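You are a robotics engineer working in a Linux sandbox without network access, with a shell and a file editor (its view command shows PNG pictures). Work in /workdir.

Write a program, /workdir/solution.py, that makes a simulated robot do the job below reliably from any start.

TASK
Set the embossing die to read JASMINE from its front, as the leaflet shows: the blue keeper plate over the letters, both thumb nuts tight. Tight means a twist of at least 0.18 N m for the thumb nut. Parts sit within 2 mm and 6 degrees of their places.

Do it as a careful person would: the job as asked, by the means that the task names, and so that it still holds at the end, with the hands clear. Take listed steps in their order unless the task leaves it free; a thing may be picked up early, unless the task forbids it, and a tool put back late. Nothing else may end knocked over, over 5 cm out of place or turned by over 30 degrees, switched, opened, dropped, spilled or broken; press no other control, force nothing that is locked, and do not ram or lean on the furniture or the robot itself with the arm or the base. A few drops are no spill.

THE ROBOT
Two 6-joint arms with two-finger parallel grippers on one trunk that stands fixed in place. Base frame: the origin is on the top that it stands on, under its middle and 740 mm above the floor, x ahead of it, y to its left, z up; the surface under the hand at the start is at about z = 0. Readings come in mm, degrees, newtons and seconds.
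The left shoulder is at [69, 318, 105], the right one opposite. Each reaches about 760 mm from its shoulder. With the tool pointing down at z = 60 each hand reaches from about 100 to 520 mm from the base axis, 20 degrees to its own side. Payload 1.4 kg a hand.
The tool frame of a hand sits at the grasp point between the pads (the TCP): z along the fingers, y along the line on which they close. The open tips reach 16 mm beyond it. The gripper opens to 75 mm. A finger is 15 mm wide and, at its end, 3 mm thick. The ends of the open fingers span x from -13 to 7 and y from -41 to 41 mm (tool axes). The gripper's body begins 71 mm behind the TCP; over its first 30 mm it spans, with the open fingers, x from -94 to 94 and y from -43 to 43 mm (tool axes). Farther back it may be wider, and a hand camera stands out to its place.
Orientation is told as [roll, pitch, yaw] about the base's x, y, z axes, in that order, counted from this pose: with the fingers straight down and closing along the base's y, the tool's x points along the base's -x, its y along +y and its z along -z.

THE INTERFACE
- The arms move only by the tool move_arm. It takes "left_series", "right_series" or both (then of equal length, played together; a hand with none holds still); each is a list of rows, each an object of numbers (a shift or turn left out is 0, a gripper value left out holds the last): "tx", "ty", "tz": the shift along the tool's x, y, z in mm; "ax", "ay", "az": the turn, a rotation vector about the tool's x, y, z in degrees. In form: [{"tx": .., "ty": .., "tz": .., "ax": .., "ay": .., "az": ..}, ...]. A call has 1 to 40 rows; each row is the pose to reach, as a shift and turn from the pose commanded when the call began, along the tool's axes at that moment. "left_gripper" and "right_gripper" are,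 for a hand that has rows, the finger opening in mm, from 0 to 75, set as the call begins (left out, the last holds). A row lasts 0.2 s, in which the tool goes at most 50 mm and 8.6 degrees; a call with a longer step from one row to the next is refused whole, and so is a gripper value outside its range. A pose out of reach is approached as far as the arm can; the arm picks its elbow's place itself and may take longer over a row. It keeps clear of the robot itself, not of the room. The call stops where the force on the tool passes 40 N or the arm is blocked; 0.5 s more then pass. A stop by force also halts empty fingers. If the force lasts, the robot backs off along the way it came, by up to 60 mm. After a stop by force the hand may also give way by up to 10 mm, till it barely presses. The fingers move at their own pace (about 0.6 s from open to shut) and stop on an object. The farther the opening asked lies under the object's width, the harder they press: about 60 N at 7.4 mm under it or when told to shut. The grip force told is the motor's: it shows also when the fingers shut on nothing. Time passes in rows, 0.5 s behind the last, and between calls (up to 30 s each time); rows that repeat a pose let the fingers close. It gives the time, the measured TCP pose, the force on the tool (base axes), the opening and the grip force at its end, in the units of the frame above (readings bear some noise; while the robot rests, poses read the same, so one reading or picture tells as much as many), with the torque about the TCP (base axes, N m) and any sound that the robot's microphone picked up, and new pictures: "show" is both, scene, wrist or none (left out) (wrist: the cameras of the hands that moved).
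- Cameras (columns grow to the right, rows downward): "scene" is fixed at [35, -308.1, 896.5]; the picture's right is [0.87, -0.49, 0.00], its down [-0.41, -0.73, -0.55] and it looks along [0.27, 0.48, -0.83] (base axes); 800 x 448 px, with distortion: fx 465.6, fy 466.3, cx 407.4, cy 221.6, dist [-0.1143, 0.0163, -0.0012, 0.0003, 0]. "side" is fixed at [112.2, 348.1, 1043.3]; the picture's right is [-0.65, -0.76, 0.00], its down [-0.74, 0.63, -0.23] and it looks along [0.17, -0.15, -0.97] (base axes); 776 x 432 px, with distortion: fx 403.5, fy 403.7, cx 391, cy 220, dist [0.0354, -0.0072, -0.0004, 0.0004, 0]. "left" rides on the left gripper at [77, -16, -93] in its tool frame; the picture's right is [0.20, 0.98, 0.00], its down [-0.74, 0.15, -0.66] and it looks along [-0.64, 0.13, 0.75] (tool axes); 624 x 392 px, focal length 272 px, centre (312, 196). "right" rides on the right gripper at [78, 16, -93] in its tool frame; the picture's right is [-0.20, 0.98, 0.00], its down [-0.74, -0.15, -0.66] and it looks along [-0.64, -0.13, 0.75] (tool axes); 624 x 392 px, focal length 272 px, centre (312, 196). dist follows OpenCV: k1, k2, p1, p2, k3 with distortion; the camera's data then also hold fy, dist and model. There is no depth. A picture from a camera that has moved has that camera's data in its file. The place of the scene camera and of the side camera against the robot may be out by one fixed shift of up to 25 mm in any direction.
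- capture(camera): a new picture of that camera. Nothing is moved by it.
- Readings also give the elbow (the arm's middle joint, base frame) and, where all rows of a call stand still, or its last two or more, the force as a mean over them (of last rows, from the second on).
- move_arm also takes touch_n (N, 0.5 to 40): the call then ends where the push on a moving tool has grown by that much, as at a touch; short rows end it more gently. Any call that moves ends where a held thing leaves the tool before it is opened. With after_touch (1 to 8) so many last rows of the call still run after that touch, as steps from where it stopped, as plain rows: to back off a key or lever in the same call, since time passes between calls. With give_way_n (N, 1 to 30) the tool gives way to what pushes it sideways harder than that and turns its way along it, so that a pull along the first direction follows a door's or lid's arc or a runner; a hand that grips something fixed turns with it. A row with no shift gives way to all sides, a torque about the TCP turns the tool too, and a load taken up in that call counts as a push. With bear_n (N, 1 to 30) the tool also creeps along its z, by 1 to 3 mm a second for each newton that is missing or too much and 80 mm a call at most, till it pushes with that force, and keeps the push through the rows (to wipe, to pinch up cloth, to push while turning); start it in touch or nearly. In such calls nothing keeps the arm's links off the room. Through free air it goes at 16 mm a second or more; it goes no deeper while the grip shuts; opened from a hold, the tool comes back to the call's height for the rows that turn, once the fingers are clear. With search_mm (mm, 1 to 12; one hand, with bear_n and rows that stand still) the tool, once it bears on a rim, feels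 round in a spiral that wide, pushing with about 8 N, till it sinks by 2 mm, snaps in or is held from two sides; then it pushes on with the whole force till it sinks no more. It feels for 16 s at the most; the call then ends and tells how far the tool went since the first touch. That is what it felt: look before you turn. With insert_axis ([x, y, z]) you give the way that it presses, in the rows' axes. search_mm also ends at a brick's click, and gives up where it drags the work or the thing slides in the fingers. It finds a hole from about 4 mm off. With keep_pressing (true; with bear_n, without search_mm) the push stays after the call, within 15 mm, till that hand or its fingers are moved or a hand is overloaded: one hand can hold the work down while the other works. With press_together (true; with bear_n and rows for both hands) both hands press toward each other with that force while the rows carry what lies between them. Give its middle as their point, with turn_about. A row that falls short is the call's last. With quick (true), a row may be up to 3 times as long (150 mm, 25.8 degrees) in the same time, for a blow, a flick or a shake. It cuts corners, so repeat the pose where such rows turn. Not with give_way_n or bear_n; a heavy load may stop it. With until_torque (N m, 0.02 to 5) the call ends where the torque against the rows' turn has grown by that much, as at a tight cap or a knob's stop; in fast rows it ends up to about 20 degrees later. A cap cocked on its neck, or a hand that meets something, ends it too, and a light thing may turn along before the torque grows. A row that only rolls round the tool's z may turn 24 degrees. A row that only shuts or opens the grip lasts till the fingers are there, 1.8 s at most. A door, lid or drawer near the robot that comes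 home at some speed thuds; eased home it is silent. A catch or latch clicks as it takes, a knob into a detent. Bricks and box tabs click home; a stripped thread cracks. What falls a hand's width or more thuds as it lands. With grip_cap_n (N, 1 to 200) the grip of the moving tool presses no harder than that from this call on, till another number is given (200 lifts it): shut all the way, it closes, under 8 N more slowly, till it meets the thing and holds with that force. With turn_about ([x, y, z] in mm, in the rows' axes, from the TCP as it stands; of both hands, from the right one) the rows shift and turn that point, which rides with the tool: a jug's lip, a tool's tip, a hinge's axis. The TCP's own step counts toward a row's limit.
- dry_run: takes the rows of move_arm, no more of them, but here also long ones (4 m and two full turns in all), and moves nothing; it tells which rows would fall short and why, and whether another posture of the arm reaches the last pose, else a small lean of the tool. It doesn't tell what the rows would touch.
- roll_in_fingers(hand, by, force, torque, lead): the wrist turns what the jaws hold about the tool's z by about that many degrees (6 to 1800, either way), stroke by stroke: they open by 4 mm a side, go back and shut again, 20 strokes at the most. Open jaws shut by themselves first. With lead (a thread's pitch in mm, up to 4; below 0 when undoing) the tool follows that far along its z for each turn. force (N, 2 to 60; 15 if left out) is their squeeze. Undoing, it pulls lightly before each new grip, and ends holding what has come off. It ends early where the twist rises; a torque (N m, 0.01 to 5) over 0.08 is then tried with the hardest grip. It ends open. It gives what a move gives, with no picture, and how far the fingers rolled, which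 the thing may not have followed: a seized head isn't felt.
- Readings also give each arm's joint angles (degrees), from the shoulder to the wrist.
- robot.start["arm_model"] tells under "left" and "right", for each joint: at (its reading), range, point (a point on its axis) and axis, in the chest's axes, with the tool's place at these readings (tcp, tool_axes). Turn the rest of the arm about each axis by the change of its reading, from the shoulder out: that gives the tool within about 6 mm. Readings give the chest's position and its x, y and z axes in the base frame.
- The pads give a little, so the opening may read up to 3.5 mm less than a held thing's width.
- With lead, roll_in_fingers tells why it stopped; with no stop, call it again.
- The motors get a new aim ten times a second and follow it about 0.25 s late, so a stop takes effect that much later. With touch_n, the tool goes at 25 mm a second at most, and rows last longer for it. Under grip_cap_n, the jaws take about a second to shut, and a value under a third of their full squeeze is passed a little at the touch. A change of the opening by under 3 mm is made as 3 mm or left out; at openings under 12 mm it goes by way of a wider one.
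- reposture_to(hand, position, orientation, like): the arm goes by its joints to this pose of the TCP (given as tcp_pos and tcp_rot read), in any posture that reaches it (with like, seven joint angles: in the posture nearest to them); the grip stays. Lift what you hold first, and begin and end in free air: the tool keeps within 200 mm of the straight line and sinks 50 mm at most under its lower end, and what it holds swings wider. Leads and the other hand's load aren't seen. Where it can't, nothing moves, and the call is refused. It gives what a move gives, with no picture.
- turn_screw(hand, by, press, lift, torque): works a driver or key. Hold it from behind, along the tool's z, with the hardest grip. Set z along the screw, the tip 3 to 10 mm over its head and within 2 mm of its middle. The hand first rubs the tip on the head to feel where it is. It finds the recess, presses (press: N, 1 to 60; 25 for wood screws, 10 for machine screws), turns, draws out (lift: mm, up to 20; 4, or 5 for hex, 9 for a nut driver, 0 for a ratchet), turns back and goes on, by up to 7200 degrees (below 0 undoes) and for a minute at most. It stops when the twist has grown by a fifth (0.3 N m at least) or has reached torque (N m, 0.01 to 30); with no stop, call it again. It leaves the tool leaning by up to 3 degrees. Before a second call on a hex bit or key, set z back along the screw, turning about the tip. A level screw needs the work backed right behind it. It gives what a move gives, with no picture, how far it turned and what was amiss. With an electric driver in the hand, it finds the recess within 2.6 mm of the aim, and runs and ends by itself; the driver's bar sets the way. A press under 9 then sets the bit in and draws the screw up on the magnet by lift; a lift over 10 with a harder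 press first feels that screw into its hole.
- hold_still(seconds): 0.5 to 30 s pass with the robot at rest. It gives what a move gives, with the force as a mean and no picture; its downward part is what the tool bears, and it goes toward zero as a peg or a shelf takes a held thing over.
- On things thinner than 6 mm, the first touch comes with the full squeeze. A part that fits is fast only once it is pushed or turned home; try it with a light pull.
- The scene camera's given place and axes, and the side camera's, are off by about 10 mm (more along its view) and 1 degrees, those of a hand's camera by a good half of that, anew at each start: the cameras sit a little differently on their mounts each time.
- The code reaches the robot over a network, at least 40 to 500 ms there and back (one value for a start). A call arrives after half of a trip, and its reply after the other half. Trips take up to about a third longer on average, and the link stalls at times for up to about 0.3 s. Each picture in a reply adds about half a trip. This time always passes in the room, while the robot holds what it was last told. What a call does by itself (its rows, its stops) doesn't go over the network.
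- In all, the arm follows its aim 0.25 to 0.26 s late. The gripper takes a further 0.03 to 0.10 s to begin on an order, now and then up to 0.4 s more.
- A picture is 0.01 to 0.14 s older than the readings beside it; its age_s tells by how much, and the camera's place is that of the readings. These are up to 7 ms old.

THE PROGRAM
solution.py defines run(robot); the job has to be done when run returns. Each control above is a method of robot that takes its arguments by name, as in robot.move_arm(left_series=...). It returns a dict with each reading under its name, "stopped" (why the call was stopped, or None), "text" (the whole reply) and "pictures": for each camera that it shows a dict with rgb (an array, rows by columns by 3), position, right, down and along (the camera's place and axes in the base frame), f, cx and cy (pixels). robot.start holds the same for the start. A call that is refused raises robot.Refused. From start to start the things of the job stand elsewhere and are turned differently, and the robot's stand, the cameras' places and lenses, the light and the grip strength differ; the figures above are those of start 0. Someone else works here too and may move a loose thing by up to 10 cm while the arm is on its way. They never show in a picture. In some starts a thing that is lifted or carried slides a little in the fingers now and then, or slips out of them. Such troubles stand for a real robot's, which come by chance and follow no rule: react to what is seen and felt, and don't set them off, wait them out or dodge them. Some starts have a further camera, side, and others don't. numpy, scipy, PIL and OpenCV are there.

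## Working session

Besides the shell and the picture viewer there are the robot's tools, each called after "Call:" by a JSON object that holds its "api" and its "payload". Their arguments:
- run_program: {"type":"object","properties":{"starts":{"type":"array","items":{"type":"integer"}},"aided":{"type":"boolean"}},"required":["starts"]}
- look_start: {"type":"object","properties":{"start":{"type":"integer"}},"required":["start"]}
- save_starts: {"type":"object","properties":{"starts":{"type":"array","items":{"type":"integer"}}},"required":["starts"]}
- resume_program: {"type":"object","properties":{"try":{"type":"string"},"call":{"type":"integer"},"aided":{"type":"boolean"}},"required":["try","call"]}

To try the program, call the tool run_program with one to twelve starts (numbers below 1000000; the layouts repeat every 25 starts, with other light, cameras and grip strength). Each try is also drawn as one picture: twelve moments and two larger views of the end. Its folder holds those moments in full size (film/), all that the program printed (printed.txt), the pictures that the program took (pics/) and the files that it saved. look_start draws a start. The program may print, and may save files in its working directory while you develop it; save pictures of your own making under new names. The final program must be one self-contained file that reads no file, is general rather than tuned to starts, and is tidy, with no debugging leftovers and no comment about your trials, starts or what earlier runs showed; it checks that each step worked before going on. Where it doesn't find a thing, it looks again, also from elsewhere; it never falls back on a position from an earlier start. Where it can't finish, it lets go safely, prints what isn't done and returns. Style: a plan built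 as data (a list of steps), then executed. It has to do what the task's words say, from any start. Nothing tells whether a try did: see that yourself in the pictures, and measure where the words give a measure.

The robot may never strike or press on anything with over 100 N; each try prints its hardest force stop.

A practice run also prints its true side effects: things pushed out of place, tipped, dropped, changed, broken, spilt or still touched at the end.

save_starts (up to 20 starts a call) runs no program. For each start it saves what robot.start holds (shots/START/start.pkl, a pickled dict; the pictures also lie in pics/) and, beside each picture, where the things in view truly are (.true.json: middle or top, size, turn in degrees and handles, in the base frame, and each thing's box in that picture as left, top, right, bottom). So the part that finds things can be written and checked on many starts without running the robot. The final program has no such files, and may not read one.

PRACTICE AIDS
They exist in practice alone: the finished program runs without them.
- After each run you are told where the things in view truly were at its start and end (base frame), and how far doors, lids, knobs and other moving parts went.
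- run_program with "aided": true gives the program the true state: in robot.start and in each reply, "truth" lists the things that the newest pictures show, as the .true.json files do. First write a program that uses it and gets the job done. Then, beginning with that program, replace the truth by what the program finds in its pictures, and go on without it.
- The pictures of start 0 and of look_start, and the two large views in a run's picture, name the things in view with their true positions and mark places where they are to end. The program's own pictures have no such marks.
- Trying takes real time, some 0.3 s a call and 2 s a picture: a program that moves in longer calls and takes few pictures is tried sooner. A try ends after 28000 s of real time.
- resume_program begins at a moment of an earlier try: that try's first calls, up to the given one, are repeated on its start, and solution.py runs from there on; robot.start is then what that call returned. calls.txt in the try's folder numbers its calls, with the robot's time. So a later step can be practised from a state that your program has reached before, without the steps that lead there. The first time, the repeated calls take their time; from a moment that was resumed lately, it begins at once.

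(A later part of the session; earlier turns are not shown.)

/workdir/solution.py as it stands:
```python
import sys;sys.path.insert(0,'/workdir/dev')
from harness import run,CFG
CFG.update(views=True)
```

```bash
cd /workdir && cat src/65_fallen.py src/70_bench.py
```

```text
# ---------------------------------------------------------------- parts that have fallen

FLOORS = {"tray": (140, 68, 4.0), "die": (*DIE_HALF, 0.0), "plate": (*PLATE_HALF, PLATE_TOP)}  # half sizes and top
SWING = (-40, -34, -26, -15, 0, 15, 26, 34, 40, 45)  # the tilts at which the hand works close to the bench top


def floor_at(things, point):
    """The height of the topmost flat thing under a point."""
    return max((thing.pose[2, 3] + FLOORS[thing.kind][2] for thing in things if thing.kind in FLOORS
                and (np.abs(apply(inverse(thing.pose), point)[:2]) < FLOORS[thing.kind][:2]).all()), default=0.0)


def ink_shown(view, where):
    """How much of a letter shows at the head of a block."""
    points = np.vstack([patch(6, 7, z, step=1.0) for z in (27.5, 29.5)])
    points = points[~behind_boxes(points, apply(inverse(where), view.camera[:3, 3]), BLOCK_BOXES)]
    return min(1.0, np.sqrt(view.looks("ink", apply(where, points)).sum()) / 4) if len(points) else 0.0


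def fit_stances(view, kind, place, hidden):
    """The best fit of a block or a nut that lies any way up on the top at a place, and its merit."""
    shape, shifts = block_shape() if kind == "block" else nut_shape, grid(*[np.arange(-12, 13, 1.5)] * 2, 0)
    fits = []
    for turn, height, _ in STANCES[kind]:
        guesses = []
        for yaw in range(0, 360 if 0 < norm(turn) < 180 else {"block": 180, "nut": 1}[kind], 15):
            where = lying(kind, rot(yaw * UP) @ rot(turn), place + height * UP)
            samples = placed(shape(apply(inverse(where), view.camera[:3, 3]), view), where)
            strengths = edge_strength(view, samples, shifts)
            guesses.append((strengths.max(), shifted(where, shifts[np.argmax(strengths)])))
        fits += [fit([view], shape, where, (6, 6, 2, 4, 4, 8), (5, 4, 3, 2, 2), hidden, 1.0)
                 for _, where in sorted(guesses, key=lambda guess: -guess[0])[:4]]
    merits = [found.merit() + (25 * ink_shown(view, found.pose) if kind == "block" else 0) for found in fits]
    return fits[np.argmax(merits)], max(merits)


def fit_fallen(view, thing, others, near, span, hidden):
    """The plausible fits, best first, of a part that may lie anyhow within span of a place."""
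    if thing.kind == "plate":
        guesses = [where @ pose((x, 0, 0)) for z in (0, 16, 32) for x in (0, -20, 20) for _, where in
                   search([view], PATTERNS["plate"], np.r_[near[:2], z], span, 2.5, np.arange(0, 180, 4))]
        found = max((fit([view], plate_shape, guess, (15, 15, 10, 8, 5, 4), (14, 10, 8, 7, 5, 3.5, 2.5, 2), hidden, 1.5)
                     for guess in guesses), key=Fit.merit)
        return [found] if found.share > 0.55 and found.count > 120 else []
    view = copy.deepcopy(view)
    for other in others:
        if other.kind == thing.kind:
            view.strike(view.project(apply(other.pose, corners_of(SOLIDS[other.kind]))))
        for x in POCKETS if (other.kind, thing.kind) == ("die", "block") else ():
            view.strike(view.project(apply(other.pose, grid((x - 9, x + 9), (-13, 13), 0))))
    eye, fits = view.camera[:3, 3], []
    for score, blob in search([view], PATTERNS[f"fallen {thing.kind}"], np.r_[near[:2], 12], span, 2, [0], 4, 25):
        def on_ray(level):
            return eye + (blob[:3, 3] - eye) * (eye[2] - level - 12) / (eye[2] - 12) - 12 * UP
        on_bench = view.looks("table", on_ray(0) + ring(24, 60, 0)).mean() > 0.3
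        fits += [fit_stances(view, thing.kind, on_ray(level), hidden) for level in
                 {floor_at(others, on_ray(z)) for z in (0, DIE_TOP)} if score > 0.15 and (level or on_bench)]
    return [found for found, _ in sorted(fits, key=lambda pair: -pair[1]) if found.share > 0.55 and found.count > 30
            and all(other.distance(apply(found.pose, MIDDLES[thing.kind] * UP)) > 2 for other in others)]


def nearest_twin(thing, where):
    """Of the poses that look just like this one: the nearest to the thing's own."""
    twins = where @ flat(0, 0, 0, np.arange(0, 360, 2 if thing.kind == "nut" else 180))
    return twins[np.argmin(np.linalg.norm(gap(thing.pose, twins)[:, 3:], axis=1))]


def toppled_grasps(thing, floor):
    """Sets of the tool's poses in a toppled part's own frame, one for each direction of closing, with their costs."""
    axes, middle = thing.pose[:3, :3], thing.middle
    headings = [np.degrees(np.arctan2(y, x)) for x, y, z in axes.T[::-2] if abs(z) < 0.75][:1]
    for yaw in np.add.outer(headings or [0], np.arange(0, 360, 30 if thing.kind == "nut" else 90)).ravel():
        closing = np.abs(facing(yaw, 0)[:, 1] @ axes)
        square = max(closing[2], np.hypot(*closing[:2]) if thing.kind == "nut" else closing.max())
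        if square > 0.9:
            tools = np.array([pinch(yaw, tilt, 0.07 * tilt, max(-4, floor + 2.8 + 0.1 * abs(tilt) - middle[2]), middle)
                              for tilt in SWING])
            yield inverse(thing.pose) @ tools, np.abs(SWING) / 40 + 40 * (1 - square)


def righting_attitudes(kind, grasp):
    """The poses over a spot in which a part can be let go so that it settles in a stance, with their costs."""
    def folded(up):
        return (*np.abs(up[:2]), up[2]) if kind == "block" else (0, np.hypot(*up[:2]), up[2])

    for tilt, (turn, height, grasps_left) in itertools.product(SWING, STANCES[kind]):
        axes = facing(0, tilt) @ grasp[:3, :3].T
        lean = np.degrees(np.arccos(min(1, np.dot(folded(axes[2]), folded(rot(turn)[2])))))
        attitude = lying(kind, rot(-yaw_of(axes) * UP) @ axes, (height + lean / 7) * UP)
        balls = np.vstack([FINGER_BALLS, HAND_BALLS])
        if lean < (15 if grasps_left else 22) and (apply(attitude @ grasp, balls[:, :3])[:, 2] > balls[:, 3]).all():
            yield attitude, 8 * grasps_left + lean / 9 + (tilt / 35) ** 2


# ---------------------------------------------------------------- finding out what lies where

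WORD, SYMMETRIC = "JASMINE", "SINO"
REACHED = (np.array([330.0, 100.0]), (560, 620))  # the middle and the half size of the area that is searched
ALL_YAWS = {"die": np.arange(0, 180, 4), "tray": np.arange(0, 180, 4), "plate": np.arange(0, 180, 4), "nut": [0],
            "block": [0, 45, 90, 135]}


def levelled(where, level):
    return flat(*where[:2, 3], level, yaw_of(where))


def pointing(where, direction):
    """The pose or its half turn: the one whose x axis points more along the direction."""
    return where @ flat(0, 0, 0, 180 * (np.sum(where[:3, 0] * direction) < 0))


def best_fit(view, shape, guesses, spread, reaches, hidden, noise):
    """The best fit from several level guesses, leaving out those that end up leaning."""
    fits = [fit([view], shape, guess, spread, reaches, hidden, noise) for guess in guesses]
    return max(fits, key=lambda found: (lean_of(found.pose) < 2 + 2.5 * spread[3], found.merit()))


def filled_die_shape(parts):
    """The shape of the die with these blocks, and perhaps the plate, on their seats."""
    blocks = [part for part in parts if part.kind == "block"]

    def shape(eye, view):
        samples = die_shape(eye, view)
        if len(parts) > len(blocks):
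            samples = np.vstack([samples[~behind_boxes(samples[:, :3], eye, PLATE_BOXES, 0.7)], plate_shape(eye, view)])
        for block in blocks:
            samples = samples[~Thing("block", block.seat).hides(samples[:, :3], eye)]
        letters = [placed(letter_edges(block.letter, eye - block.seat[:3, 3]), shifted(block.seat, UP))
                   for block in blocks]
        return np.vstack([samples, *letters])
    return shape


class Bench:
    """The things on the bench and the arms that look for them."""

    def __init__(self, robot):
        self.robot, self.things = robot, [Thing("stand", pose())]
        self.hands = left, right = [Hand(robot, side, self.things) for side in SIDES]
        left.other, right.other = right, left
        self.calibration = Calibration(self.hands)
        self.views = {name: self.without_arms(View(picture))
                      for name, picture in robot.start["pictures"].items() if name not in SIDES}
        self.glimpses, self.faces = [], {}

    def all(self, kind):
        return [thing for thing in self.things if thing.kind == kind]

    def block(self, letter):
        return next((block for block in self.all("block") if block.letter == letter), None)

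    @property
    def die(self):
        return self.all("die")[0]

    # -------- the fixed cameras

    def without_arms(self, view):
        for hand in self.hands:
            centres, radii = hand.balls(hand.joints)
            centres = apply(inverse(view.camera), centres[0])
            for pixel, size in zip(view.pixels(centres), view.focal[0] * (radii + 8) / np.maximum(centres[:, 2], 100)):
                cv2.circle(view.clear, (int(pixel[0]), int(pixel[1])), int(size), 0, -1)
        return view

    def refresh_views(self):
        for hand in self.hands:
            hand.park()
        for name, view in self.views.items():
            self.views[name] = self.without_arms(View(self.robot.capture(camera=name)["pictures"][name], view.camera))

    def candidates(self, kind, count=1):
        """The likeliest places [(score, pose, camera)] of a kind of thing."""
        centre, span = np.r_[REACHED[0], LEVELS[kind][0]], REACHED[1]
        step = 2.5 if kind in ("nut", "block") else 5
        found = [(score, where, name) for name, view in self.views.items()
                 for score, where in search([view], PATTERNS[kind], centre, span, step, ALL_YAWS[kind], count)]
        return sorted(found, key=lambda candidate: -candidate[0])

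    def find_leaflet(self, margin):
        """The leaflet stands facing the die."""
        views = list(self.views.values())
        found = [search(views, PATTERNS["leaflet"], np.r_[REACHED[0], 0], REACHED[1], 8, yaw + np.arange(0, 30, 3))[0]
                 for yaw in range(0, 360, 30)]
        sights = [apply(inverse(where), self.die.pose[:3, 3]) for _, where in found]
        found = [candidate for candidate, (x, y, _) in zip(found, sights) if -y > 0.6 * abs(x) + 100]
        self.things[:] = [thing for thing in self.things if thing.kind != "leaflet"]
        if found:
            self.things.append(Thing("leaflet", max(found, key=lambda candidate: candidate[0])[1], margin))

    def survey(self):
        """A first, rough place for everything."""
        del self.things[1:]
        for kind in ("die", "tray", "plate"):
            found = self.candidates(kind)
            self.things.append(Thing(kind, found[0][1], 50))
            self.glimpses += [(self.things[-1], where, name) for _, where, name in found]
        self.find_leaflet(60)

    def correct_cameras(self):
        """Set the fixed cameras right by the things that a hand's camera has found since."""
        ends = np.array([(-110, 0, 0), (110, 0, 0)])
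        for name, view in self.views.items():
            pairs = [(apply(seen, ends * np.sign(seen[:3, 0] @ thing.pose[:3, 0])), apply(thing.pose, ends))
                     for thing, seen, camera in self.glimpses if camera == name and not thing.margin]
            pairs = [pair for pair in pairs if np.linalg.norm(pair[0] - pair[1], axis=1).max() < 90]
            if pairs:
                seen, true = np.concatenate(pairs, 1)
                pixels, told = view.project(seen), view.camera

                def misses(step):
                    return np.r_[(view.pixels(apply(inverse(moved(told, step)), true)) - pixels).ravel() / 2,
                                 step / (20, 20, 20, 1, 1, 1)]
                view.camera = moved(told, least_squares(misses, np.zeros(6), loss="soft_l1").x)
        self.glimpses = []

    # -------- the hands' cameras

    def hider(self, *seen):
        """A test for points that lie behind loose things other than those to be seen."""
        things = [thing for thing in self.things if thing.kind in WIDTHS and thing not in seen and not thing.margin]
        return lambda points, eye: np.any([np.zeros(len(points), bool)]
                                          + [thing.hides(points, eye) for thing in things], 0)

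    def level_of(self, kind, where):
        if kind in STANCES:
            return 4.0 * (self.all("tray")[0].distance(np.r_[where[:2, 3], 2]) <= 0)
        return min(LEVELS[kind], key=lambda z: abs(z - where[2, 3]))

    def learn(self, hand, thing, found):
        """Take a sighting in; gives the thing's pose as this hand has to reckon with it here."""
        seen = inverse(hand.tool) @ found.pose
        level = self.level_of(thing.kind, found.pose)
        self.calibration.add(hand, found, level, thing.kind == "die")
        thing.pose, thing.margin = levelled(hand.tool @ seen, level), 0
        if thing.kind == "plate" and level:
            self.things[:] = [other for other in self.things if other.kind != "rest"]
            self.things.append(Thing("rest", levelled(thing.pose, 0)))
        if thing.kind == "die":
            thing.pose = flat(*self.calibration.die[:2], DIE_TOP, self.calibration.die[2])
            for part in self.things:
                part.pose = part.pose if part.seat is None else thing.pose @ part.seat
        return hand.tool @ seen

    def see_die(self, hand, view):
        """The die's pose as this view shows it; the expected one if the view tells nothing."""
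        parts = [part for part in self.things if part.seat is not None and part.kind != "nut"]
        spread = hand.doubt * np.array([2, 2, 1.2, 0.4, 0.4, 0.4])
        starts = [((0, 0, 0), (10, 7, 5, 3.5, 2.5, 2))] + [(start, (4, 3, 2, 2)) for start in
                                                           ((0, 0, 0), (2, 0, 0), (-2, 0, 0), (0, 2, 0), (0, -2, 0))]
        shape, hidden = filled_die_shape(parts), self.hider(*parts)
        found = max((fit([view], shape, self.die.pose, spread, reaches, hidden, 1.0, start)
                     for start, reaches in starts), key=Fit.merit)
        return self.learn(hand, self.die, found) if found.share > 0.5 and found.count > 60 else self.die.pose

    def spot(self, hand, view, thing, near, span, turn=None):
        """The thing's pose if it shows within span of a place and within turn of its yaw, else None."""
        if thing.fallen:
            return self.spot_fallen(hand, view, thing, near, span)
        kind, doubt = thing.kind, hand.doubt
        pattern = PATTERNS[thing.letter or kind]
        yaws = ALL_YAWS[kind] if kind != "block" else np.arange(0, 360, 8)
        if turn is not None and kind != "nut":
            yaws = yaw_of(thing.pose) + np.arange(-turn, turn + 1, 3)
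        step = {"block": 0.7, "nut": 1.5}.get(kind, 2.5)
        others = [other.pose[:2, 3] for other in self.all(kind) if other is not thing and not other.margin]
        places = [(score, where) for level in LEVELS[kind] for score, where in search(
            [view], pattern, np.r_[near[:2], level], span, step, yaws, 1 if span < 30 else 3, 25)
            if score > (0.16 if kind == "tray" else 0.25) and all(norm(other - where[:2, 3]) > 14 for other in others)]
        if kind == "tray":
            if not places:
                return None
            thing.pose, thing.margin = places[0][1], 0
            return thing.pose
        if kind == "block":
            places = [place for place in places if self.reads_as(view, place[1], thing.letter)]
        guesses = [levelled(where, self.level_of(kind, where)) for _, where in places]
        if kind != "block" or thing.letter in SYMMETRIC:
            guesses = [pointing(where, thing.pose[:3, 0]) for where in guesses]
        if doubt > 2:
            guesses = [shifted(guess, z * UP) for guess in guesses for z in (-12, 0, 12)]
        if kind == "die" and not thing.margin:
            leans = (0, -3, 3, -6, 6) if doubt > 2 else (0,)
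            guesses += list(view.camera @ pose(axes=rot(grid(leans, leans, 0))) @ inverse(view.camera) @ thing.pose)
        if not guesses:
            return None
        spread, noise = np.array([15, 15, 3 * doubt, doubt, doubt, 0.1 if kind == "nut" else 4]), 0.5
        if kind == "plate":
            spread, noise = 0.45 * spread, 1.5
        reaches = (6, 5, 3.5, 2.5, 2) if kind == "block" else (14, 10, 8, 7, 5, 3.5, 2.5, 2)
        found = best_fit(view, thing.shape(), guesses, spread, reaches, self.hider(thing), noise)
        if kind in ("die", "plate"):
            guesses = [found.pose @ pose((x, 0, 0)) for x in (-40, -20, -10, 0, 10, 20, 40)]
            found = best_fit(view, thing.shape(), guesses, spread, reaches[2:], self.hider(thing), noise)
        if found.share < 0.55 or found.count < (25 if kind in ("block", "nut") else 150):
            return None
        return self.learn(hand, thing, found)

    def spot_fallen(self, hand, view, thing, near, span):
        """The same for a part that may have fallen; it no longer counts as such if it stands as it should."""
        others = [other for other in self.things if other is not thing and not other.margin]
        for found in fit_fallen(view, thing, others, near, span, self.hider(thing)):
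            level, lean = (0, 2.5) if thing.kind == "plate" else (self.level_of(thing.kind, found.pose), 9)
            if lean_of(found.pose) > lean or abs(found.pose[2, 3] - level) > 5:
                thing.pose, thing.margin, thing.fallen = nearest_twin(thing, found.pose), 0, True
                return thing.pose
            was_fallen, thing.fallen = thing.fallen, False
            where = self.spot(hand, view, thing, found.pose[:3, 3], 10)
            if where is not None:
                return where
            thing.fallen = was_fallen
        return None

    def see_again(self, hand, thing, where):
        """The pose of a thing that was just seen, now from close by; None if it is gone."""
        view, spread = hand.look(), np.array([1.2, 1.2, 1.2, 0.6, 0.6, 0.1 if thing.kind == "nut" else 1])
        starts = grid([0], (0, -2.5, 2.5), 0) if thing.kind == "plate" else np.outer((0, -4, 4, -8, 8), UP)
        if thing.fallen:
            spread = np.array([3, 3, 2, 2, 2, 2])
            starts = grid(*[(0, -3.5, 3.5, -7, 7)] * 2, 0) @ where[:3, :3]
        found = max((fit([view], thing.shape(), where, spread, (8, 6, 5, 3.5, 2.5, 2)[2 * thing.fallen:],
                         self.hider(thing), 1.0, start) for start in starts), key=Fit.merit)
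        return found.pose if found.share > 0.33 and norm(gap(where, found.pose)[:3]) < 11 else None

    @staticmethod
    def letter_scores(view, where, turns=(0, 180)):
        """For each letter: how well it shows at a place, and its best pose there."""
        yaws = np.add.outer(yaw_of(where) + np.array(turns), (-3, 0, 3)).ravel()
        return {letter: search([view], PATTERNS[letter], where[:3, 3], 4, 0.6, yaws)[0] for letter in STROKES}

    def reads_as(self, view, where, letter, turns=(0, 90, 180, 270)):
        """Seen aslant, the walls of a raised letter fatten it, so a fatter one may score a little higher."""
        scores = {name: score for name, (score, _) in self.letter_scores(view, where, turns).items()}
        aslant = 1 - ramp(steepness(view.camera[:3, 3], apply(where, LETTER_TOP * UP)), 0.42, 0.6)
        return scores[letter] > max(0.25, max(scores.values()) - 0.08 * (1 + aslant))

    def scan_tray(self, tray):
        """The letter scores of each block in the tray, from the view that shows it best."""
        unseen, readings = apply(tray.pose, patch(108, 36, 33, step=12)), []
        for end in (0, -1, 0, -1, 0):
            wanted = unseen[np.linalg.norm(unseen - unseen[end], axis=1) < 140]
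            hand, view = self.look_at(wanted.mean(0), (150, 190, 240), wanted)
            if hand is None:
                continue
            eye = view.camera[:3, 3]
            for score, where in search([view], PATTERNS["block"], tray.pose[:3, 3] + 4 * UP, 160, 1.5,
                                       [yaw_of(tray.pose)], 16, 24):
                if score > 0.3 and self.level_of("block", where):
                    scores = self.letter_scores(view, where)
                    score, where = max(scores.values(), key=lambda found: found[0])
                    head = apply(where, LETTER_TOP * UP)
                    readings.append((score + 0.4 * steepness(eye, head) * view.shows(head[None], 8)[0], head, scores))
            plain = view.shows(unseen, 8) & (steepness(eye, unseen) > 0.55)
            unseen = unseen[~plain | (np.linalg.norm(unseen - eye, axis=1) > 270)]
            if len(unseen) < 3:
                break
        readings.sort(key=lambda reading: -reading[0])
        return [scores for k, (_, head, scores) in enumerate(readings)
                if all(norm(head - better) > 26 for _, better, _ in readings[:k])]

    def read_tray(self):
        """Find the blocks in the tray, and tell which is which."""
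        tray = self.all("tray")[0]
        self.seek(tray)
        try:
            tray.margin = 25  # keeps the fingers above the blocks while their places are unknown
            slots = self.scan_tray(tray)
        finally:
            tray.margin = 0
        gone = [block.letter for block in self.all("block") if block.seat is not None or block.pose[2, 3] < 1]
        letters = [letter for letter in STROKES if letter not in gone]
        scores = np.array([[slot[letter][0] for letter in letters] for slot in slots]).reshape(-1, len(letters))
        found = {letters[j]: slots[i][letters[j]][1] for i, j in zip(*linear_sum_assignment(-scores ** 3))
                 if scores[i, j] > 0.25}
        upright = sum(where[:3, 0] for letter, where in found.items() if letter not in SYMMETRIC)
        for letter in letters:
            if letter in found or letter in WORD:
                if self.block(letter) is None:
                    self.things.append(Thing("block", shifted(tray.pose, 4 * UP), letter=letter))
                block = self.block(letter)
                block.pose, block.margin = found.get(letter, block.pose), 0 if letter in found else 1
                if letter in SYMMETRIC:
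                    block.pose = pointing(block.pose, upright)

    def look_at(self, point, distances, wanted=()):
        """Bring the best placed hand's camera before a point, with many of the wanted points in view;
        gives the hand and its view."""
        options = []
        for hand in self.hands:
            tools, costs = vantages(hand, point, distances, 0.3, (0, -90, 90) if hand.doubt < 2 else (0,))
            if len(tools) and not hand.load:
                if len(wanted):
                    steep = steepness((tools @ hand.mount)[:, None, :3, 3], wanted)
                    costs -= 4 * (hand.sees(tools, wanted) * ramp(steep, -0.2, 0.65)).mean(1)
                options += zip(costs + 0.3 * hand.parked + hand.doubt / 3, itertools.repeat(hand), tools)
        for _, hand, tool in sorted(options, key=lambda option: option[0])[:30:6]:
            with contextlib.suppress(Unreachable):
                return hand, hand.look_from(tool)
        return None, None

    def leads(self, thing, places, unseen):
        """Where to look for a thing: where it was, round there, where the fixed cameras suggest, then ever farther."""
        last = thing.pose[:3, 3].copy()
        yield last
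        for turn in range(22):
            if turn == 2 * thing.fallen and thing.kind != "block":
                self.refresh_views()
                known = [other.pose[:2, 3] for other in self.all(thing.kind) if other is not thing and not other.margin]
                yield from [where[:3, 3] for _, where, _ in self.candidates(thing.kind, 3 + len(known))
                            if all(norm(place - where[:2, 3]) > 25 for place in known)][:4]
            if turn == 2 and thing.kind == "block" and not thing.fallen:
                self.find_again(thing)
                yield thing.pose[:3, 3]
            nearest = np.argmin(np.linalg.norm(places - last, axis=1) + 1e4 * ~unseen)
            unseen[nearest] = False
            yield places[nearest]

    def seek(self, thing):
        distances = {"block": (150, 190, 240), "nut": (150, 200, 260, 320, 400)}.get(thing.kind, (250, 300, 350, 420))
        places = grid(range(-120, 820, 25), range(-480, 760, 25), 12)
        unseen = self.all("stand")[0].distance(places) > 0
        for turn, lead in enumerate(self.leads(thing, places, unseen)):
            near = unseen & (np.linalg.norm(places - lead, axis=1) < 95)
            wanted = places[near] if turn or thing.fallen else apply(thing.pose, corners_of(SOLIDS[thing.kind]))
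            hand, view = self.look_at(np.r_[lead[:2], 25], distances, wanted)
            if hand is None:
                unseen &= ~near
                continue
            if self.spot(hand, view, thing, lead, 150) is not None:
                return hand
            may_have_toppled = thing.kind in STANCES and not thing.fallen
            if may_have_toppled and self.spot_fallen(hand, view, thing, lead, 150) is not None:
                return hand
            hidden = ~view.shows(places, 12) | self.die.hides(places, view.camera[:3, 3])
            unseen &= hidden | (np.abs(places - lead).max(1) > 140)
        raise Trouble(f"the {thing} is nowhere to be seen")

    def find_again(self, thing):
        """A thing is not where it was; a block may have gone along with its tray."""
        thing.margin = 1
        if thing.kind == "block" and thing.pose[2, 3] > 1 and not thing.fallen:
            self.read_tray()

    def calibrate(self, hand):
        """Look at the die from postures far apart, which tells the arm's errors."""
        been = []
        for k in range(9):
            spots = [(0, (250, 300, 350))] if len(been) < 2 else [(x, (180, 220, 260)) for x in (-40, 40)]
            tools = np.concatenate([vantages(hand, apply(self.die.pose, (x, 0, 0)), away, 0.45)[0]
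                                    for x, away in spots])
            if len(been) == 6 or not len(tools):
                break
            shares = hand.sees(tools, apply(self.die.pose, patch(135, 30, 0, step=15))).mean(1)
            tools = tools[shares >= min(0.88, shares.max() - 0.1)]
            changes = (hand.aim(tools)[:, None] - np.reshape(been, (-1, 6))) * (1, 1, 1, 1, 1, 0.5)
            order = np.argsort(-np.linalg.norm(changes, axis=2).min(1, initial=1e3), kind="stable")
            try:
                view = hand.look_from(tools[order[5 * (k - len(been)) % len(order)]])
            except Unreachable:
                continue
            where = self.spot(hand, view, self.die, self.die.pose[:3, 3], 28 if len(been) > 2 else 70, 9)
            if where is not None:
                been.append(hand.joints)
                self.note_faces(view, inverse(hand.tool @ hand.mount) @ where)
                hand.doubt = (3, 3, 2, 1.5, 1, 1)[len(been) - 1]

    def note_faces(self, view, die):
        """Note how red the middle of each long face of the die looks; die is its pose in the camera's axes."""
        eye = inverse(die)[:3, 3]
        for side in (-1, 1):
            if side * eye[1] - DIE_HALF[1] > 0.2 * norm(eye):
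                label = np.array([(x, side * DIE_HALF[1], z) for x in range(-20, 21, 2) for z in range(-17, -6, 2)])
                pixels = view.pixels(apply(die, label))
                if view.sample(view.clear, pixels).mean() > 0.6:
                    self.faces[side] = max(self.faces.get(side, 0), view.sample(view.map("red"), pixels).mean())

    def find_front(self):
        """The front is the long face with the red label."""
        for side in (-1, 1):
            if side not in self.faces and max(self.faces.values(), default=0) < 0.1:
                hand, view = self.look_at(apply(self.die.pose, (0, side * 90, 20)), (160, 210))
                if hand:
                    self.note_faces(view, inverse(view.camera) @ self.die.pose)
        if not self.faces:
            raise Trouble("the front of the die cannot be seen")
        return max((-1, 1), key=lambda side: self.faces.get(side, 0.1))

    def free_spots(self, thing):
        """Level poses on the bare bench top where a thing can be set down, and how much room it has there."""
        places = grid(range(-60, 720, 30), range(-400, 660, 30), 0)
        spots = flat(places[:, :1], places[:, 1:2], 0, np.arange(0, 360, 30) + 0 * places[:, :1]).reshape(-1, 4, 4)
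        balls = thing.balls()
        centres = apply(spots, balls[:, :3]) + 60 * UP
        others = [Thing(other.kind, shifted(other.pose, 60 * UP), other.margin)
                  for other in self.things if other is not thing]
        around = apply(spots, np.vstack([balls[::3, :3] * (1, 1, 0) + step for step in grid((-22, 22), (-22, 22), 0)]))
        bare = np.max([view.looks("table", around) for view in self.views.values()], 0)
        room = clearance(centres, balls[:, 3], others) * (bare.mean(1) > 0.7)
        return spots[room > 24], room[room > 24]
```

```bash
cd /workdir && cat dev/harness.py build.sh dev/t75.py; ls runs/064_start169 runs/064_start126; cat runs/064_start169/printed.txt; cat runs/064_start126/printed.txt
```

```text
# dev harness: logs, overlays, checkpoints at each step, resume
from dbg import *
import lib,traceback
CFG=dict(stop=None,resume=None)
def wrap_fn(owner,name,after=None,before=None):
    f=getattr(owner,name)
    def g(*a,**k):
        st=before(*a,**k) if before else None
        r=f(*a,**k)
        if after:after(r,st,*a,**k)
        return r
    setattr(owner,name,g)
LAST=[None]
def _bf(r,st,view,shape,*a,**k):LAST[0]=(r,shape)
wrap_fn(lib,'best_fit',_bf)
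def tname(th):return {'block':f'letter {(th.letter or "").lower()} block','plate':'keeper plate','tray':'letter tray'}.get(th.kind)
def tru(th):
    if th.kind=='nut':return [(t['centre'],t['yaw'],t['tilt']) for t in TRUTH.get('nuts',[])]
    t=TRUTH.get(tname(th));return t and (t['centre'],t['yaw'],t['tilt'])
def _sp(r,st,b,h,v,th,near,span,turn=None):
    f=LAST[0];say('spot',h.side[0],th,span,'NONE' if r is None else gap(st,r),f and f'{f[0].share:.2f} {f[0].count}',th.pose[:3,3].round(),round(yaw_of(th.pose)),tru(th) or '')
    overlay('spot_'+th.kind,v,[(f[1],f[0].pose)] if f else [],1.5)
def _sp0(b,h,v,th,*a):LAST[0]=None;return th.pose
wrap_fn(lib.Bench,'spot',_sp,_sp0)
FIT=[]
def _ft(r,st,views,shape,*a,**k):r.shape=shape;FIT.append(r);del FIT[:-14]
wrap_fn(lib,'fit',_ft)
def _sd(r,st,b,h,v):
    f=max(FIT[-6:],key=Fit.merit)
    say('die',h.side[0],'NONE' if r is st else gap(st,r),f'{f.share:.2f} {f.count}');overlay('die',v,[(f.shape,f.pose)]+([(h.load.shape(True),h.tool@h.hold)] if h.load else []),1.5)
wrap_fn(lib.Bench,'see_die',_sd,lambda b,h,v:b.die.pose)
def _sh(v,st,h,sl=()):
    say('held',gap(st,h.hold),' '.join(f'{f.share:.1f}/{f.count}' for f in FIT),tru(h.load) or '');overlay('held',v,[(h.load.shape(True),h.tool@h.hold)],*((1.5,) if h.load.kind=='plate' else (3,(200,100,440,300))))
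wrap_fn(lib,'see_held',_sh,lambda h,sl=():(FIT.clear(),h.hold)[1])
wrap_fn(lib,'take',None,lambda b,th,m:say('move',th,m.hand.side,f'cost {m.cost:.1f} tilt {180-lean_of(m.grasp):.0f}','final' if m.final else f'spot {m.goal[:3,3]} {yaw_of(m.goal):.0f} rim {by_rim(m.grasp)}'))
def _sa(r,st,b,h,th,where):
    f=max(FIT[-3 if th.kind=='plate' else -1:],key=Fit.merit)
    say('again','NONE' if r is None else gap(where,r),f'{f.share:.2f} {f.count}');overlay('again',LOOK[0],[(th.shape(),f.pose)],1.5)
LOOK=[None]
wrap_fn(lib.Hand,'look',lambda v,st,h:LOOK.__setitem__(0,v))
wrap_fn(lib.Bench,'see_again',_sa)
wrap_fn(lib,'sink',lambda r,st,h,T:say('sink',gap(T,h.tool),h.force))
wrap_fn(lib,'rub',lambda r,st,h,T,rad,sw:say('rub',rad,gap(T,h.tool),h.force))
wrap_fn(lib,'work_in',lambda r,st,h,T,k:say('work_in',r,gap(T,h.tool)),lambda h,T,k:say('aimed',gap(T,h.tool),round(float(tilt_of(T))),round(yaw_of(T)),h.load,tru(h.load) or ''))
wrap_fn(lib,'nut_height',lambda r,st,b,h,n:say('nut height',r[1],' '.join(f'{f.share:.2f}' for f in FIT[-5:]),tru(n)))
wrap_fn(lib,'stroke_poses',lambda r,*a:say('strokes',r[0].side,5*len(r[1]),round(180-lean_of(r[1][0]))))
wrap_fn(lib,'find_mount',lambda r,st,v,t:say('mount',round(r[1],2),gap(t,r[0])))
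wrap_fn(lib.Bench,'find_front',lambda r,st,b:say('front',r,b.faces))
wrap_fn(lib.Bench,'find_leaflet',lambda r,st,b,m:say('leaflet',[(t.pose[:2,3],round(yaw_of(t.pose))) for t in b.all('leaflet')],tt('leaflet')))
wrap_fn(lib.Bench,'read_tray',lambda r,st,b:say('tray',[(t.letter,*t.pose[:2,3].round().astype(int).tolist(),round(yaw_of(t.pose)),t.margin) for t in b.all('block')]))
def _pl(r,st,h,poses,opening=None,may_stop=False,**o):
    if 'until_torque' in o or (opening in(0,lib.STROKE_GRIP)) or (len(poses)==1 and 'show' not in o):say('play',len(poses),opening,r,'w',h.width,h.reply[h.side+'_grip_force'],h.torque,h.force,extra(h.reply)[:120] if r else '')
wrap_fn(lib.Hand,'play',_pl)
wrap_fn(lib,'read_word',lambda r,st,b:say('word',*r))
_tw=lib.twists
def tw(h,P,stud):
    o=[]
    try:
        for x in _tw(h,P,stud):o.append(round(float(x),2));yield x
    finally:say('twists',h.width,o)
lib.twists=tw
def _tg(r,st,h,P,stud):
    h.look();say('tighten',round(r,2),'yaws',st,[t[1] for t in tru(Thing('nut',None))])
def _tg0(h,P,stud):h.look();return [t[1] for t in tru(Thing('nut',None))]
wrap_fn(lib,'tighten',_tg,_tg0)
VIEWS=[]
wrap_fn(lib.Hand,'look',lambda v,st,h:VIEWS.append((NOW[0],h.side,v.rgb.astype(np.uint8),v.camera,h.mount,h.width)) if CFG.get('views') else None)
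lib.Thing.fallen=False;lib.Thing.misses=[]
def _ff(r,st,v,th,others,near,span,hid):
    say('fallen?',th,span,[(round(lean_of(f.pose)),apply(f.pose,lib.MIDDLES[th.kind]*UP).round().tolist(),round(f.share,2),f.count) for f in r],tru(th) or '')
    overlay('fallen_'+th.kind,v,[(lib.block_shape() if th.kind=='block' else th.shape(),f.pose) for f in r],1.5)
    pass
FALL=[]
wrap_fn(lib,'fit_fallen',_ff)
wrap_fn(lib,'set_down',lambda r,th,h,m:say('set down',th,f'lean {lean_of(m.goal):.0f}',m.goal[:3,3]),lambda h,m:h.load)
def drop_test(b,names,seed):
    rng=np.random.default_rng(seed)
    for name in names:
        th=b.block(name) if len(name)==1 else b.all(name[:-1])[int(name[-1])]
        say('===== drop',name);checkpoint((b,'drop'),'drop'+name)
        try:
            for _ in range(4):
                if th.margin:b.seek(th)
                m=lib.choose_move(b,th,lib.seats_of(b,th))
                if lib.take(b,th,m):break
            h=m.hand;to=(b.die.pose@m.goal if m.final else m.goal)[:3,3]-h.tool[:3,3];to[2]=0
            for _ in range(60):
                T=shifted(h.tool,to/norm(to)*rng.uniform(0,min(norm(to),CFG.get('far',200)))+rng.uniform(0,35)*UP)
                if th.kind!='plate':T=T@nudge(np.array([0,0,0,rng.uniform(-30,30),rng.uniform(-45,45),0]))
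                if h.leeway(h.aim(T))>3 and h.room(h.aim(T))[0]>8:break
            h.travel(T);h.grip(75);h.glide(h.eased(shifted(h.tool,25*UP)));h.grip(0)
            say('dropped at',h.tool[:3,3])
            for k in range(8):
                try:
                    lib.recover(b)
                    if th.margin:b.seek(th)
                    if not th.fallen:say('STANDS',th,tru(th));break
                    m=lib.stopover_move(b,th,lib.seats_of(b,th))
                    if lib.take(b,th,m):lib.set_down(m.hand,m)
                except lib.Trouble as e:say('trouble',e);th.margin=1
            else:say('GAVE UP',th)
        except lib.Trouble as e:say('drop trouble',e);lib.recover(b)
class Stop(BaseException):pass
def _pf(b,step):
    say('=====',step[0]);checkpoint((b,step[0]),step[0].split()[0]+step[0].split()[-1])
    if CFG['stop'] and CFG['stop'] in step[0]:raise Stop
wrap_fn(lib,'perform',None,_pf)
lib.print=lambda *a:(say(*a),'done' in a[0][:4] or print(*a))
def run(robot):
    try:
        if isinstance(CFG['resume'],list):
            CFG.update(min(CFG['resume'],key=lambda c:abs(max(h.reply['t'] for h in restore(robot,c['resume'])[0].hands)-robot.start['t'])))
        if CFG.get('drops'):
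            b,name=restore(robot,CFG['resume']);drop_test(b,CFG['drops'],CFG.get('seed',0));raise Stop
        if CFG['resume']:
            b,name=restore(robot,CFG['resume']);plan=lib.SURVEY+(lib.assembly(b) if not name.startswith('find') else [])
            if name.startswith('set'):plan=[p for p in plan if not(p[0].startswith('set') and p[2].seat is not None)];k=3
            else:k=[p[0] for p in plan].index(name)
            lib.Bench.__init__=lambda s,r:s.__dict__.update(b.__dict__);lib.SURVEY=plan[k:]
            if not name.startswith('find'):lib.assembly=lambda b:[]
            if CFG.get('slipped'):
                h=b.hands[CFG['slipped'][0]=='r'];th=b.block(CFG['slipped'][1])
                for g in b.hands:g.note(robot.start);g.anchored=False
                h.parked=False;h.load=th;h.hold=inverse(lib.grasps('block')[0][4]);lib.recover(b)
        lib.run(Spy(robot))
    except Stop:pass
    except Exception:
        say(traceback.format_exc());print(traceback.format_exc()[-700:])
    finally:
        save()
        if VIEWS:pickle.dump(VIEWS,open('views.pkl','wb'))
#!/bin/sh
# build.sh final -> self-contained solution.py ; build.sh dev "CFG args" -> harness
cd /workdir
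if [ "$1" = final ]; then cat src/*.py > solution.py; else
printf "import sys;sys.path.insert(0,'/workdir/dev')\nfrom harness import run,CFG\nCFG.update(%s)\n" "${2:-views=True}" > solution.py; fi
import os;os.chdir('/tmp')
from harness import *
class R:pass
r=R();r.start=start(8);r.Refused=Exception
b,_=restore(r,'056_start108/ck_setJ_166.pkl')
pl=b.all('plate')[0];b.things.append(Thing('rest',flat(749,95,0,-26)))
print([(t.kind,t.pose[:2,3].round(),round(yaw_of(t.pose)),t.margin) for t in b.things if t.kind in('leaflet','rest','die')])
def mk(turns,mores,depth=-108):
    found=[(end+turn,RIM_TILT+more,rot((0,0,end))@(depth-more/3,np.clip(-0.3*turn,-13,13),-9),3+abs(turn)/30+more) for end in (0,180) for turn in turns for more in mores]
    tools=[pinch(yaw,tilt,0,0,lt-14*facing(yaw,tilt)[:,0])@pose(axes=rot((0,0,roll))) for yaw,tilt,lt,_ in found for roll in(-90,90)]
    return np.array(tools),np.repeat([c for *_,c in found],2),np.repeat([(f[0],f[1]) for f in found],2,0)
for name,G in (('now',mk(range(-50,51,10),(0,))),('flat',mk(range(-50,51,10),(0,3))),('turn',mk(range(-80,81,10),(0,))),('both',mk(range(-80,81,10),(0,3,6)))):
  for dx,dy,dyaw in ((0,0,0),(11,8,-9),(12,10,-11),(15,14,-13),(20,0,0),(30,-10,0),(20,-20,10),(0,20,-12),(30,20,-15)):
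    pl.pose=flat(749+dx,95+dy,14,-26+dyaw);o=[]
    for h in b.hands:
        c=lib.taking_costs(h,pl,G[0],G[1]);k=np.argmin(c);o.append(f'{h.side[0]} {c[k]:.1f} {G[2][k] if np.isfinite(c[k]) else ""} n={np.isfinite(c).sum()}')
    print(name,dx,dy,dyaw,*o,sep='  ')
runs/064_start126:
calls.txt
film
film.png
pics
printed.txt
solution.py

runs/064_start169:
calls.txt
film
film.png
pics
printed.txt
solution.py
done: find the die and its front
done: find the letters, the plate and the nuts
done: fetch the far parts
done: set the letter E
done: set the letter N
done: set the letter I
done: set the letter M
done: set the letter S
done: set the letter A
done: set the letter J
done: check the word
done: lay the keeper plate
trouble with 'fasten nut 1': the nut is out of reach
trouble with 'fasten nut 1': the nut is out of reach
trouble with 'fasten nut 1': the nut is out of reach
trouble with 'fasten nut 1': the nut is out of reach
trouble with 'fasten nut 1': the nut is out of reach
trouble with 'fasten nut 1': the nut is out of reach
done: clear the hands
NOT DONE: fasten nut 1; fasten nut 2
done: find the die and its front
done: find the letters, the plate and the nuts
done: fetch the far parts
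done: set the letter J
done: set the letter A
done: set the letter S
done: set the letter M
done: set the letter I
done: set the letter N
done: set the letter E
done: check the word
done: lay the keeper plate
the nut bears a twist of 0.40 N m
done: fasten nut 1
trouble with 'fasten nut 2': the left arm was stopped: stopped in row 9 (left hand): the held thing left the tool; the commanded pose is now the measured one
trouble with 'fasten nut 2': the nut cannot be picked up
trouble with 'fasten nut 2': the nut cannot be picked up
trouble with 'fasten nut 2': the left arm was stopped: stopped in row 6 (left hand): the held thing left the tool; the commanded pose is now the measured one
trouble with 'fasten nut 2': the nut cannot be picked up
trouble with 'fasten nut 2': the nut cannot be picked up
done: clear the hands
NOT DONE: fasten nut 2
```

```bash
cd /workdir && sed -n 108,165p src/50_hand.py; wc -l runs/064_start169/calls.txt; head -c 600 runs/064_start169/calls.txt; grep -n -i "refus\|body\|short" runs/064_start169/calls.txt | cut -c1-250 | head -20
```

```text
    @staticmethod
    def leeway(joints, elbow=19):
        """How many degrees each posture keeps from the ends of the joints' ranges and from a straight elbow."""
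        limits = JOINT_LIMITS.copy()
        limits[2, 0], limits[4] = elbow, limits[4] + (8, -8)
        return np.nan_to_num(np.minimum(joints - limits[:, 0], limits[:, 1] - joints).min(-1), nan=-99)

    def eased(self, tool, slack=0.0):
        """The pose or, to bring it within reach, one that leans a little or lies up to slack mm nearer."""
        outward = rot((0, 0, np.degrees(np.arctan2(*(tool[:2, 3] - self.base[:2])[::-1]))))[:, 0]
        back, lean, _ = grid(np.linspace(0, slack, 7), (0, 3, -3, 6, -6, 10, -10), 0).T
        tools = moved(tool, np.c_[np.outer(-back, outward), np.outer(lean, np.cross(outward, UP))])
        return tools[np.argmin(back / 5 + np.abs(lean) + 20 * np.maximum(2 - self.leeway(self.aim(tools)), 0))]

    def way_to(self, goal):
        """Postures that lead from the present one to the goal without coming close to anything."""
        ends = np.array([self.joints, goal])
        tools, rooms = true_tool(self.side, ends, self.errors), self.room(ends)

        def roomy(postures, wanted):
            places = true_tool(self.side, postures, self.errors)[:, :3, 3]
            away = np.linalg.norm(places[:, None] - tools[:, :3, 3], axis=-1)
            wanted = wanted * (1.6 - 0.6 * ramp(postures[:, 2], STRETCHED - 15, STRETCHED + 15))
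            return self.room(postures) >= np.minimum((rooms - 1.5 + wanted[:, None] * away / 180).min(1), wanted)

        def passable(a, b, wanted=22):
            return all(roomy(between(a, b, step), wanted).all() for step in (7, 1.2))

        if passable(*ends):
            return ends
        nodes = list(self.trail)
        for tool, joints in zip(tools, ends):
            inward = (self.base - tool[:3, 3]) * (1, 1, 0)
            steps = [up * UP + back * inward / norm(inward) for up in (30, 70, 140, 230) for back in (0, 60, 140)]
            steps += [shift + 30 * UP for shift in grid((-70, 0, 70), (-70, 0, 70), 0)]
            nodes += list(self.aim(shifted(tool, steps)))
            nodes += [(joints[0], *bend, 90, joints[5])
                      for bend in ((-25, 135, 60), (-10, 90, 70), (15, 55, 70), (-15, 65, 65), (-30, 70, 45))]
        for wanted, count, least in ((22, 60, (-35, 45, 0)), (9, 80, (-45, 25, -20)), (4, 200, (-60, 20, -60))):
            nodes = np.vstack([nodes, self.dice.uniform((ends[:, 0].min() - 25, *least, 60, -90),
                                                        (ends[:, 0].max() + 25, 45, 145, 85, 120, 90), (count, 6))])
            nodes = nodes[self.leeway(nodes) > 2]
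            way = shortest_way(np.vstack([ends[0], nodes[roomy(nodes, wanted)], goal]),
                               functools.partial(passable, wanted=wanted), 5 * count)
            if way is not None:
                self.trail = [*self.trail[-8:], *way[1:-1]]
                return way
        raise Unreachable(f"the {self.side} arm finds no free way")

    # -------- moving

    def play(self, poses, opening=None, may_stop=False, **options):
        """Run rows through these poses, which are given as the arm reads them."""
        self.anchor()
        if opening is not None:
            options[f"{self.side}_gripper"] = float(opening)
        ends = np.concatenate([self.command[None], poses])
289 runs/064_start169/calls.txt
1 3.6 s reposture_to
2 6.3 s move_arm
3 7.2 s reposture_to
4 9.8 s move_arm
5 9.9 s capture
6 10.2 s capture
7 16.5 s move_arm
8 17.9 s move_arm
9 18.8 s move_arm
10 20.3 s move_arm
11 21.2 s move_arm
12 22.4 s move_arm
13 25.1 s move_arm
14 26.0 s move_arm
15 33.1 s move_arm
16 33.9 s move_arm
17 41.3 s move_arm
18 42.1 s move_arm
19 51.5 s move_arm
20 52.3 s move_arm
21 59.3 s move_arm
22 60.2 s move_arm
23 65.8 s move_arm
24 66.7 s move_arm
25 71.8 s move_arm
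26 80.7 s move_arm
27 81.9 s move_arm
28 83.3 s move_arm
29 84.2 s move_arm
30 85.7 s move_arm
31 86.5 s move_arm
32 87.8 s move_arm
```

View /workdir/runs/064_start169/film.png

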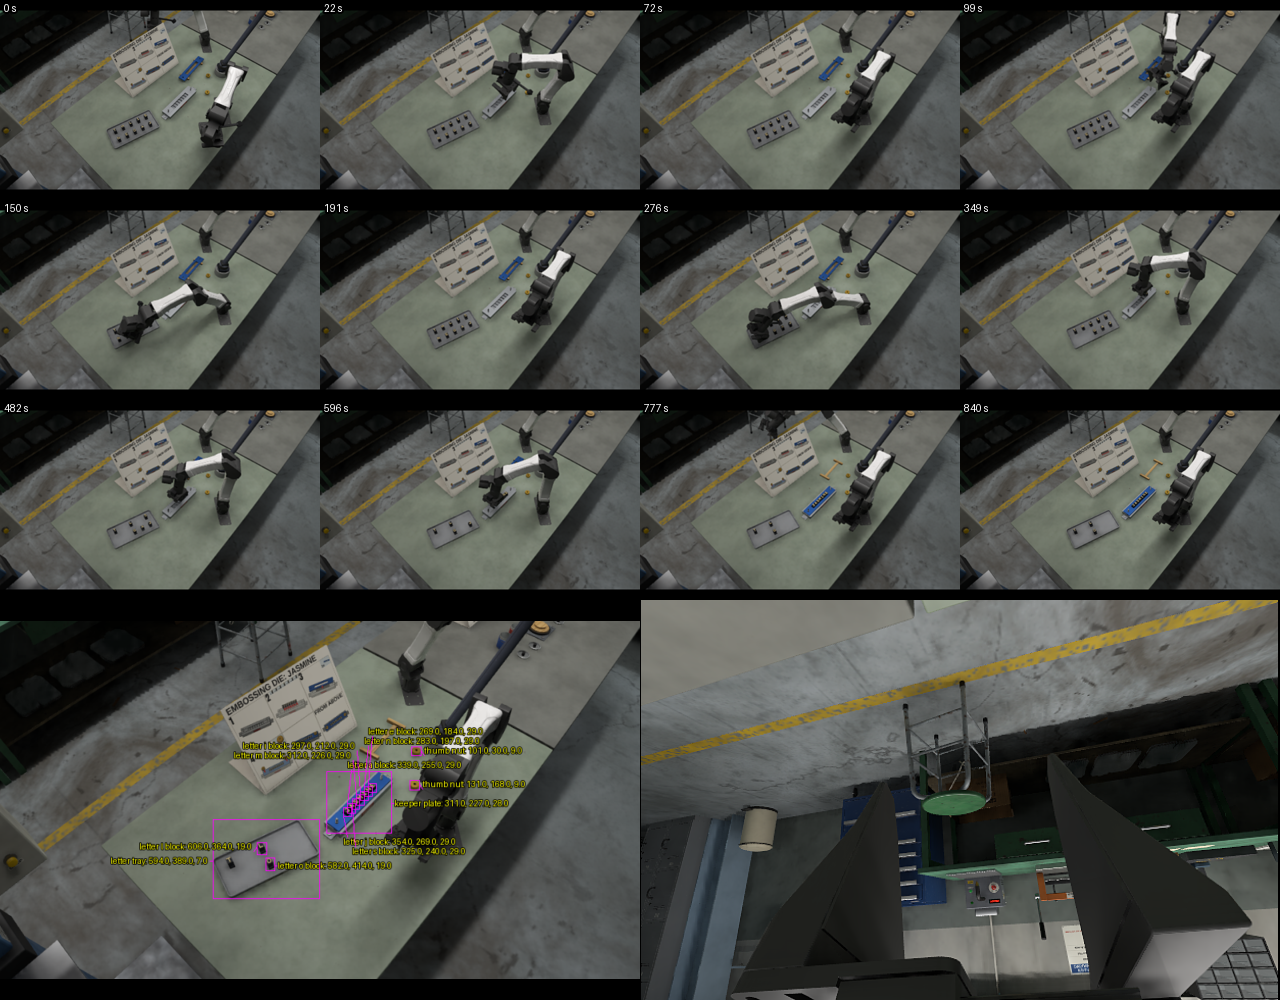

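```bash
cd /workdir && ls runs/064_start126/pics | awk -F_ '$1>=540' | tr '\n' ' ' | head -c 3000; cat dev/ov.py; cat dev/t18.py
```

```text
1006_left.json 1006_left.png 1008_left.json 1008_left.png 1012_left.json 1012_left.png 1014_left.json 1014_left.png 1016_left.json 1016_left.png 1024_left.json 1024_left.png 1026_left.json 1026_left.png 1032_left.json 1032_left.png 1040_left.json 1040_left.png 1042_left.json 1042_left.png 1046_left.json 1046_left.png 1048_left.json 1048_left.png 1052_left.json 1052_left.png 1061_left.json 1061_left.png 1063_left.json 1063_left.png 1067_left.json 1067_left.png 1069_left.json 1069_left.png 1077_left.json 1077_left.png 1079_left.json 1079_left.png 1081_left.json 1081_left.png 1086_left.json 1086_left.png 1089_left.json 1089_left.png 1098_left.json 1098_left.png 1100_left.json 1100_left.png 1105_left.json 1105_left.png 1113_left.json 1113_left.png 1115_left.json 1115_left.png 1119_left.json 1119_left.png 1127_left.json 1127_left.png 1129_left.json 1129_left.png 1133_left.json 1133_left.png 1141_left.json 1141_left.png 1143_left.json 1143_left.png 1148_left.json 1148_left.png 1151_left.json 1151_left.png 1154_left.json 1154_left.png 1163_left.json 1163_left.png 1165_left.json 1165_left.png 1169_left.json 1169_left.png 1171_left.json 1171_left.png 1174_left.json 1174_left.png 1182_left.json 1182_left.png 1184_left.json 1184_left.png 1189_left.json 1189_left.png 1192_left.json 1192_left.png 1200_left.json 1200_left.png 1202_left.json 1202_left.png 1207_left.json 1207_left.png 1211_left.json 1211_left.png 1214_left.json 1214_left.png 542_left.json 542_left.png 557_left.json 557_left.png 559_left.json 559_left.png 564_left.json 564_left.png 573_left.json 573_left.png 575_left.json 575_left.png 578_left.json 578_left.png 583_left.json 583_left.png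 586_left.json 586_left.png 595_left.json 595_left.png 597_left.json 597_left.png 603_left.json 603_left.png 611_left.json 611_left.png 613_left.json 613_left.png 616_left.json 616_left.png 618_left.json 618_left.png 620_left.json 620_left.png 628_left.json 628_left.png 630_left.json 630_left.png 635_left.json 635_left.png 638_left.json 638_left.png 646_left.json 646_left.png 648_left.json 648_left.png 653_left.json 653_left.png 661_left.json 661_left.png 663_left.json 663_left.png 668_left.json 668_left.png 676_left.json 676_left.png 679_left.json 679_left.png 683_left.json 683_left.png 691_left.json 691_left.png 693_left.json 693_left.png 698_left.json 698_left.png 700_left.json 700_left.png 708_left.json 708_left.png 710_left.json 710_left.png 715_left.json 715_left.png 718_left.json 718_left.png 721_left.json 721_left.png 731_left.json 731_left.png 733_left.json 733_left.png 738_left.json 738_left.png 740_left.json 740_left.png 743_left.json 743_left.png 751_left.json 751_left.png 753_left.json 753_left.png 756_left.json 756_left.png 764_left.json 764_left.png 767_left.json 767_left.png 772_left.json 772_left.png 775_left.json 775_left.png 779_left.json 779_left.png 787_left.json 787_left.png 789_left.json 789_left.png 793_left.json 793_left.png 795_left.json 795_left.png 803_left.json 803_left.png 805_left.jsimport sys,glob,cv2
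sys.path.insert(0,'/workdir/dev')
from lib import sheet
run,cols,wd=sys.argv[1],int(sys.argv[2]),int(sys.argv[3]);ims=[]
for p in sys.argv[4:]:
    for f in sorted(glob.glob(f'/workdir/runs/{run}/{p}' if '/' in p else f'/workdir/runs/{run}/ov/*{p}*')):
        im=cv2.imread(f);im=cv2.resize(im,(wd,int(wd*im.shape[0]/im.shape[1])),interpolation=cv2.INTER_AREA);cv2.putText(im,f.split('/')[-1][:-4],(4,14),0,.5,(0,255,255),1);ims.append(im)
sheet(ims,cols)
import os;os.chdir('/tmp')
from harness import *
L=pickle.load(open('/workdir/dev/layouts.pkl','rb'))
class R:pass
def bench_for(s):
    r=R();r.start=start(s);b=Bench(r);b.survey();T=L[s]['things'];tray=b.all('tray')[0];leaf=b.all('leaflet')[0];del b.things[1:]
    b.things.append(Thing('die',flat(*L[s]['die'][:2],24,L[s]['die'][2])))
    import lay
    b.views={n:lay.true_view(s,n) for n in b.views}
    for t in T:
        n=t['name'];x,y,_=t['centre'];P=flat(x,y,t['foot_top_z'][0],t['yaw'])
        k={'letter tray':'tray','plate rest':'rest','keeper plate':'plate','thumb nut':'nut','leaflet':'leaflet'}.get(n,'block')
        if k=='leaflet':P=flat(x,y,0,t['yaw'])@pose((0,-25,0))
        b.things.append(Thing(k,P,20*(k=='leaflet'),n[7].upper() if k=='block' else None))
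    if not b.all('leaflet'):leaf.margin=20;b.things.append(leaf)
    if not b.all('tray'):tray.margin=0;b.things.append(tray)
    for h in b.hands:h.doubt=1
    return b
if __name__=='__main__':
  for s in map(int,sys.argv[1:]):
    b=bench_for(s);o=[];t0=time.time()
    def name(th,m):return f"{'FLIP' if th.kind=='plate' and m.final and m.goal[0,0]<0 else ''}{th.letter or th.kind[:2]}{m.hand.side[0]}{180-lean_of(m.grasp):.0f}:{m.cost:.1f}"+('' if m.final else '@%d,%d>'%tuple(m.goal[:2,3]))
    def do(th):
        seats=seats_of(b,th)
        for _ in range(3):
            try:m=lib.choose_move(b,th,seats)
            except Trouble as e:o.append(f'!!{e}');break
            o.append(name(th,m))
            if m.final:break
            th.pose=levelled(m.goal,0)
        th.seat=seats[0];th.pose=b.die.pose@th.seat
    order=letter_order(b) if all(b.block(c) for c in WORD) else []
    for _ in range(5):
        th,m=next_fetch(b)
        if th is None:break
        o.append(name(th,m));th.pose=levelled(m.goal,0)
    o.append('|')
    for th in order:do(th)
    do(b.all('plate')[0])
    for _ in range(2):
        n=min((n for n in b.all('nut') if n.seat is None),key=lambda n:direct_move(b,n,seats_of(b,n)).cost)
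        do(n);h,T=stroke_poses(b,n);o.append(f'[{h.side[0]}{5*len(T)}/{180-lean_of(T[0]):.0f}]')
    print(s,*o,'%.0fs'%(time.time()-t0),flush=True)
```

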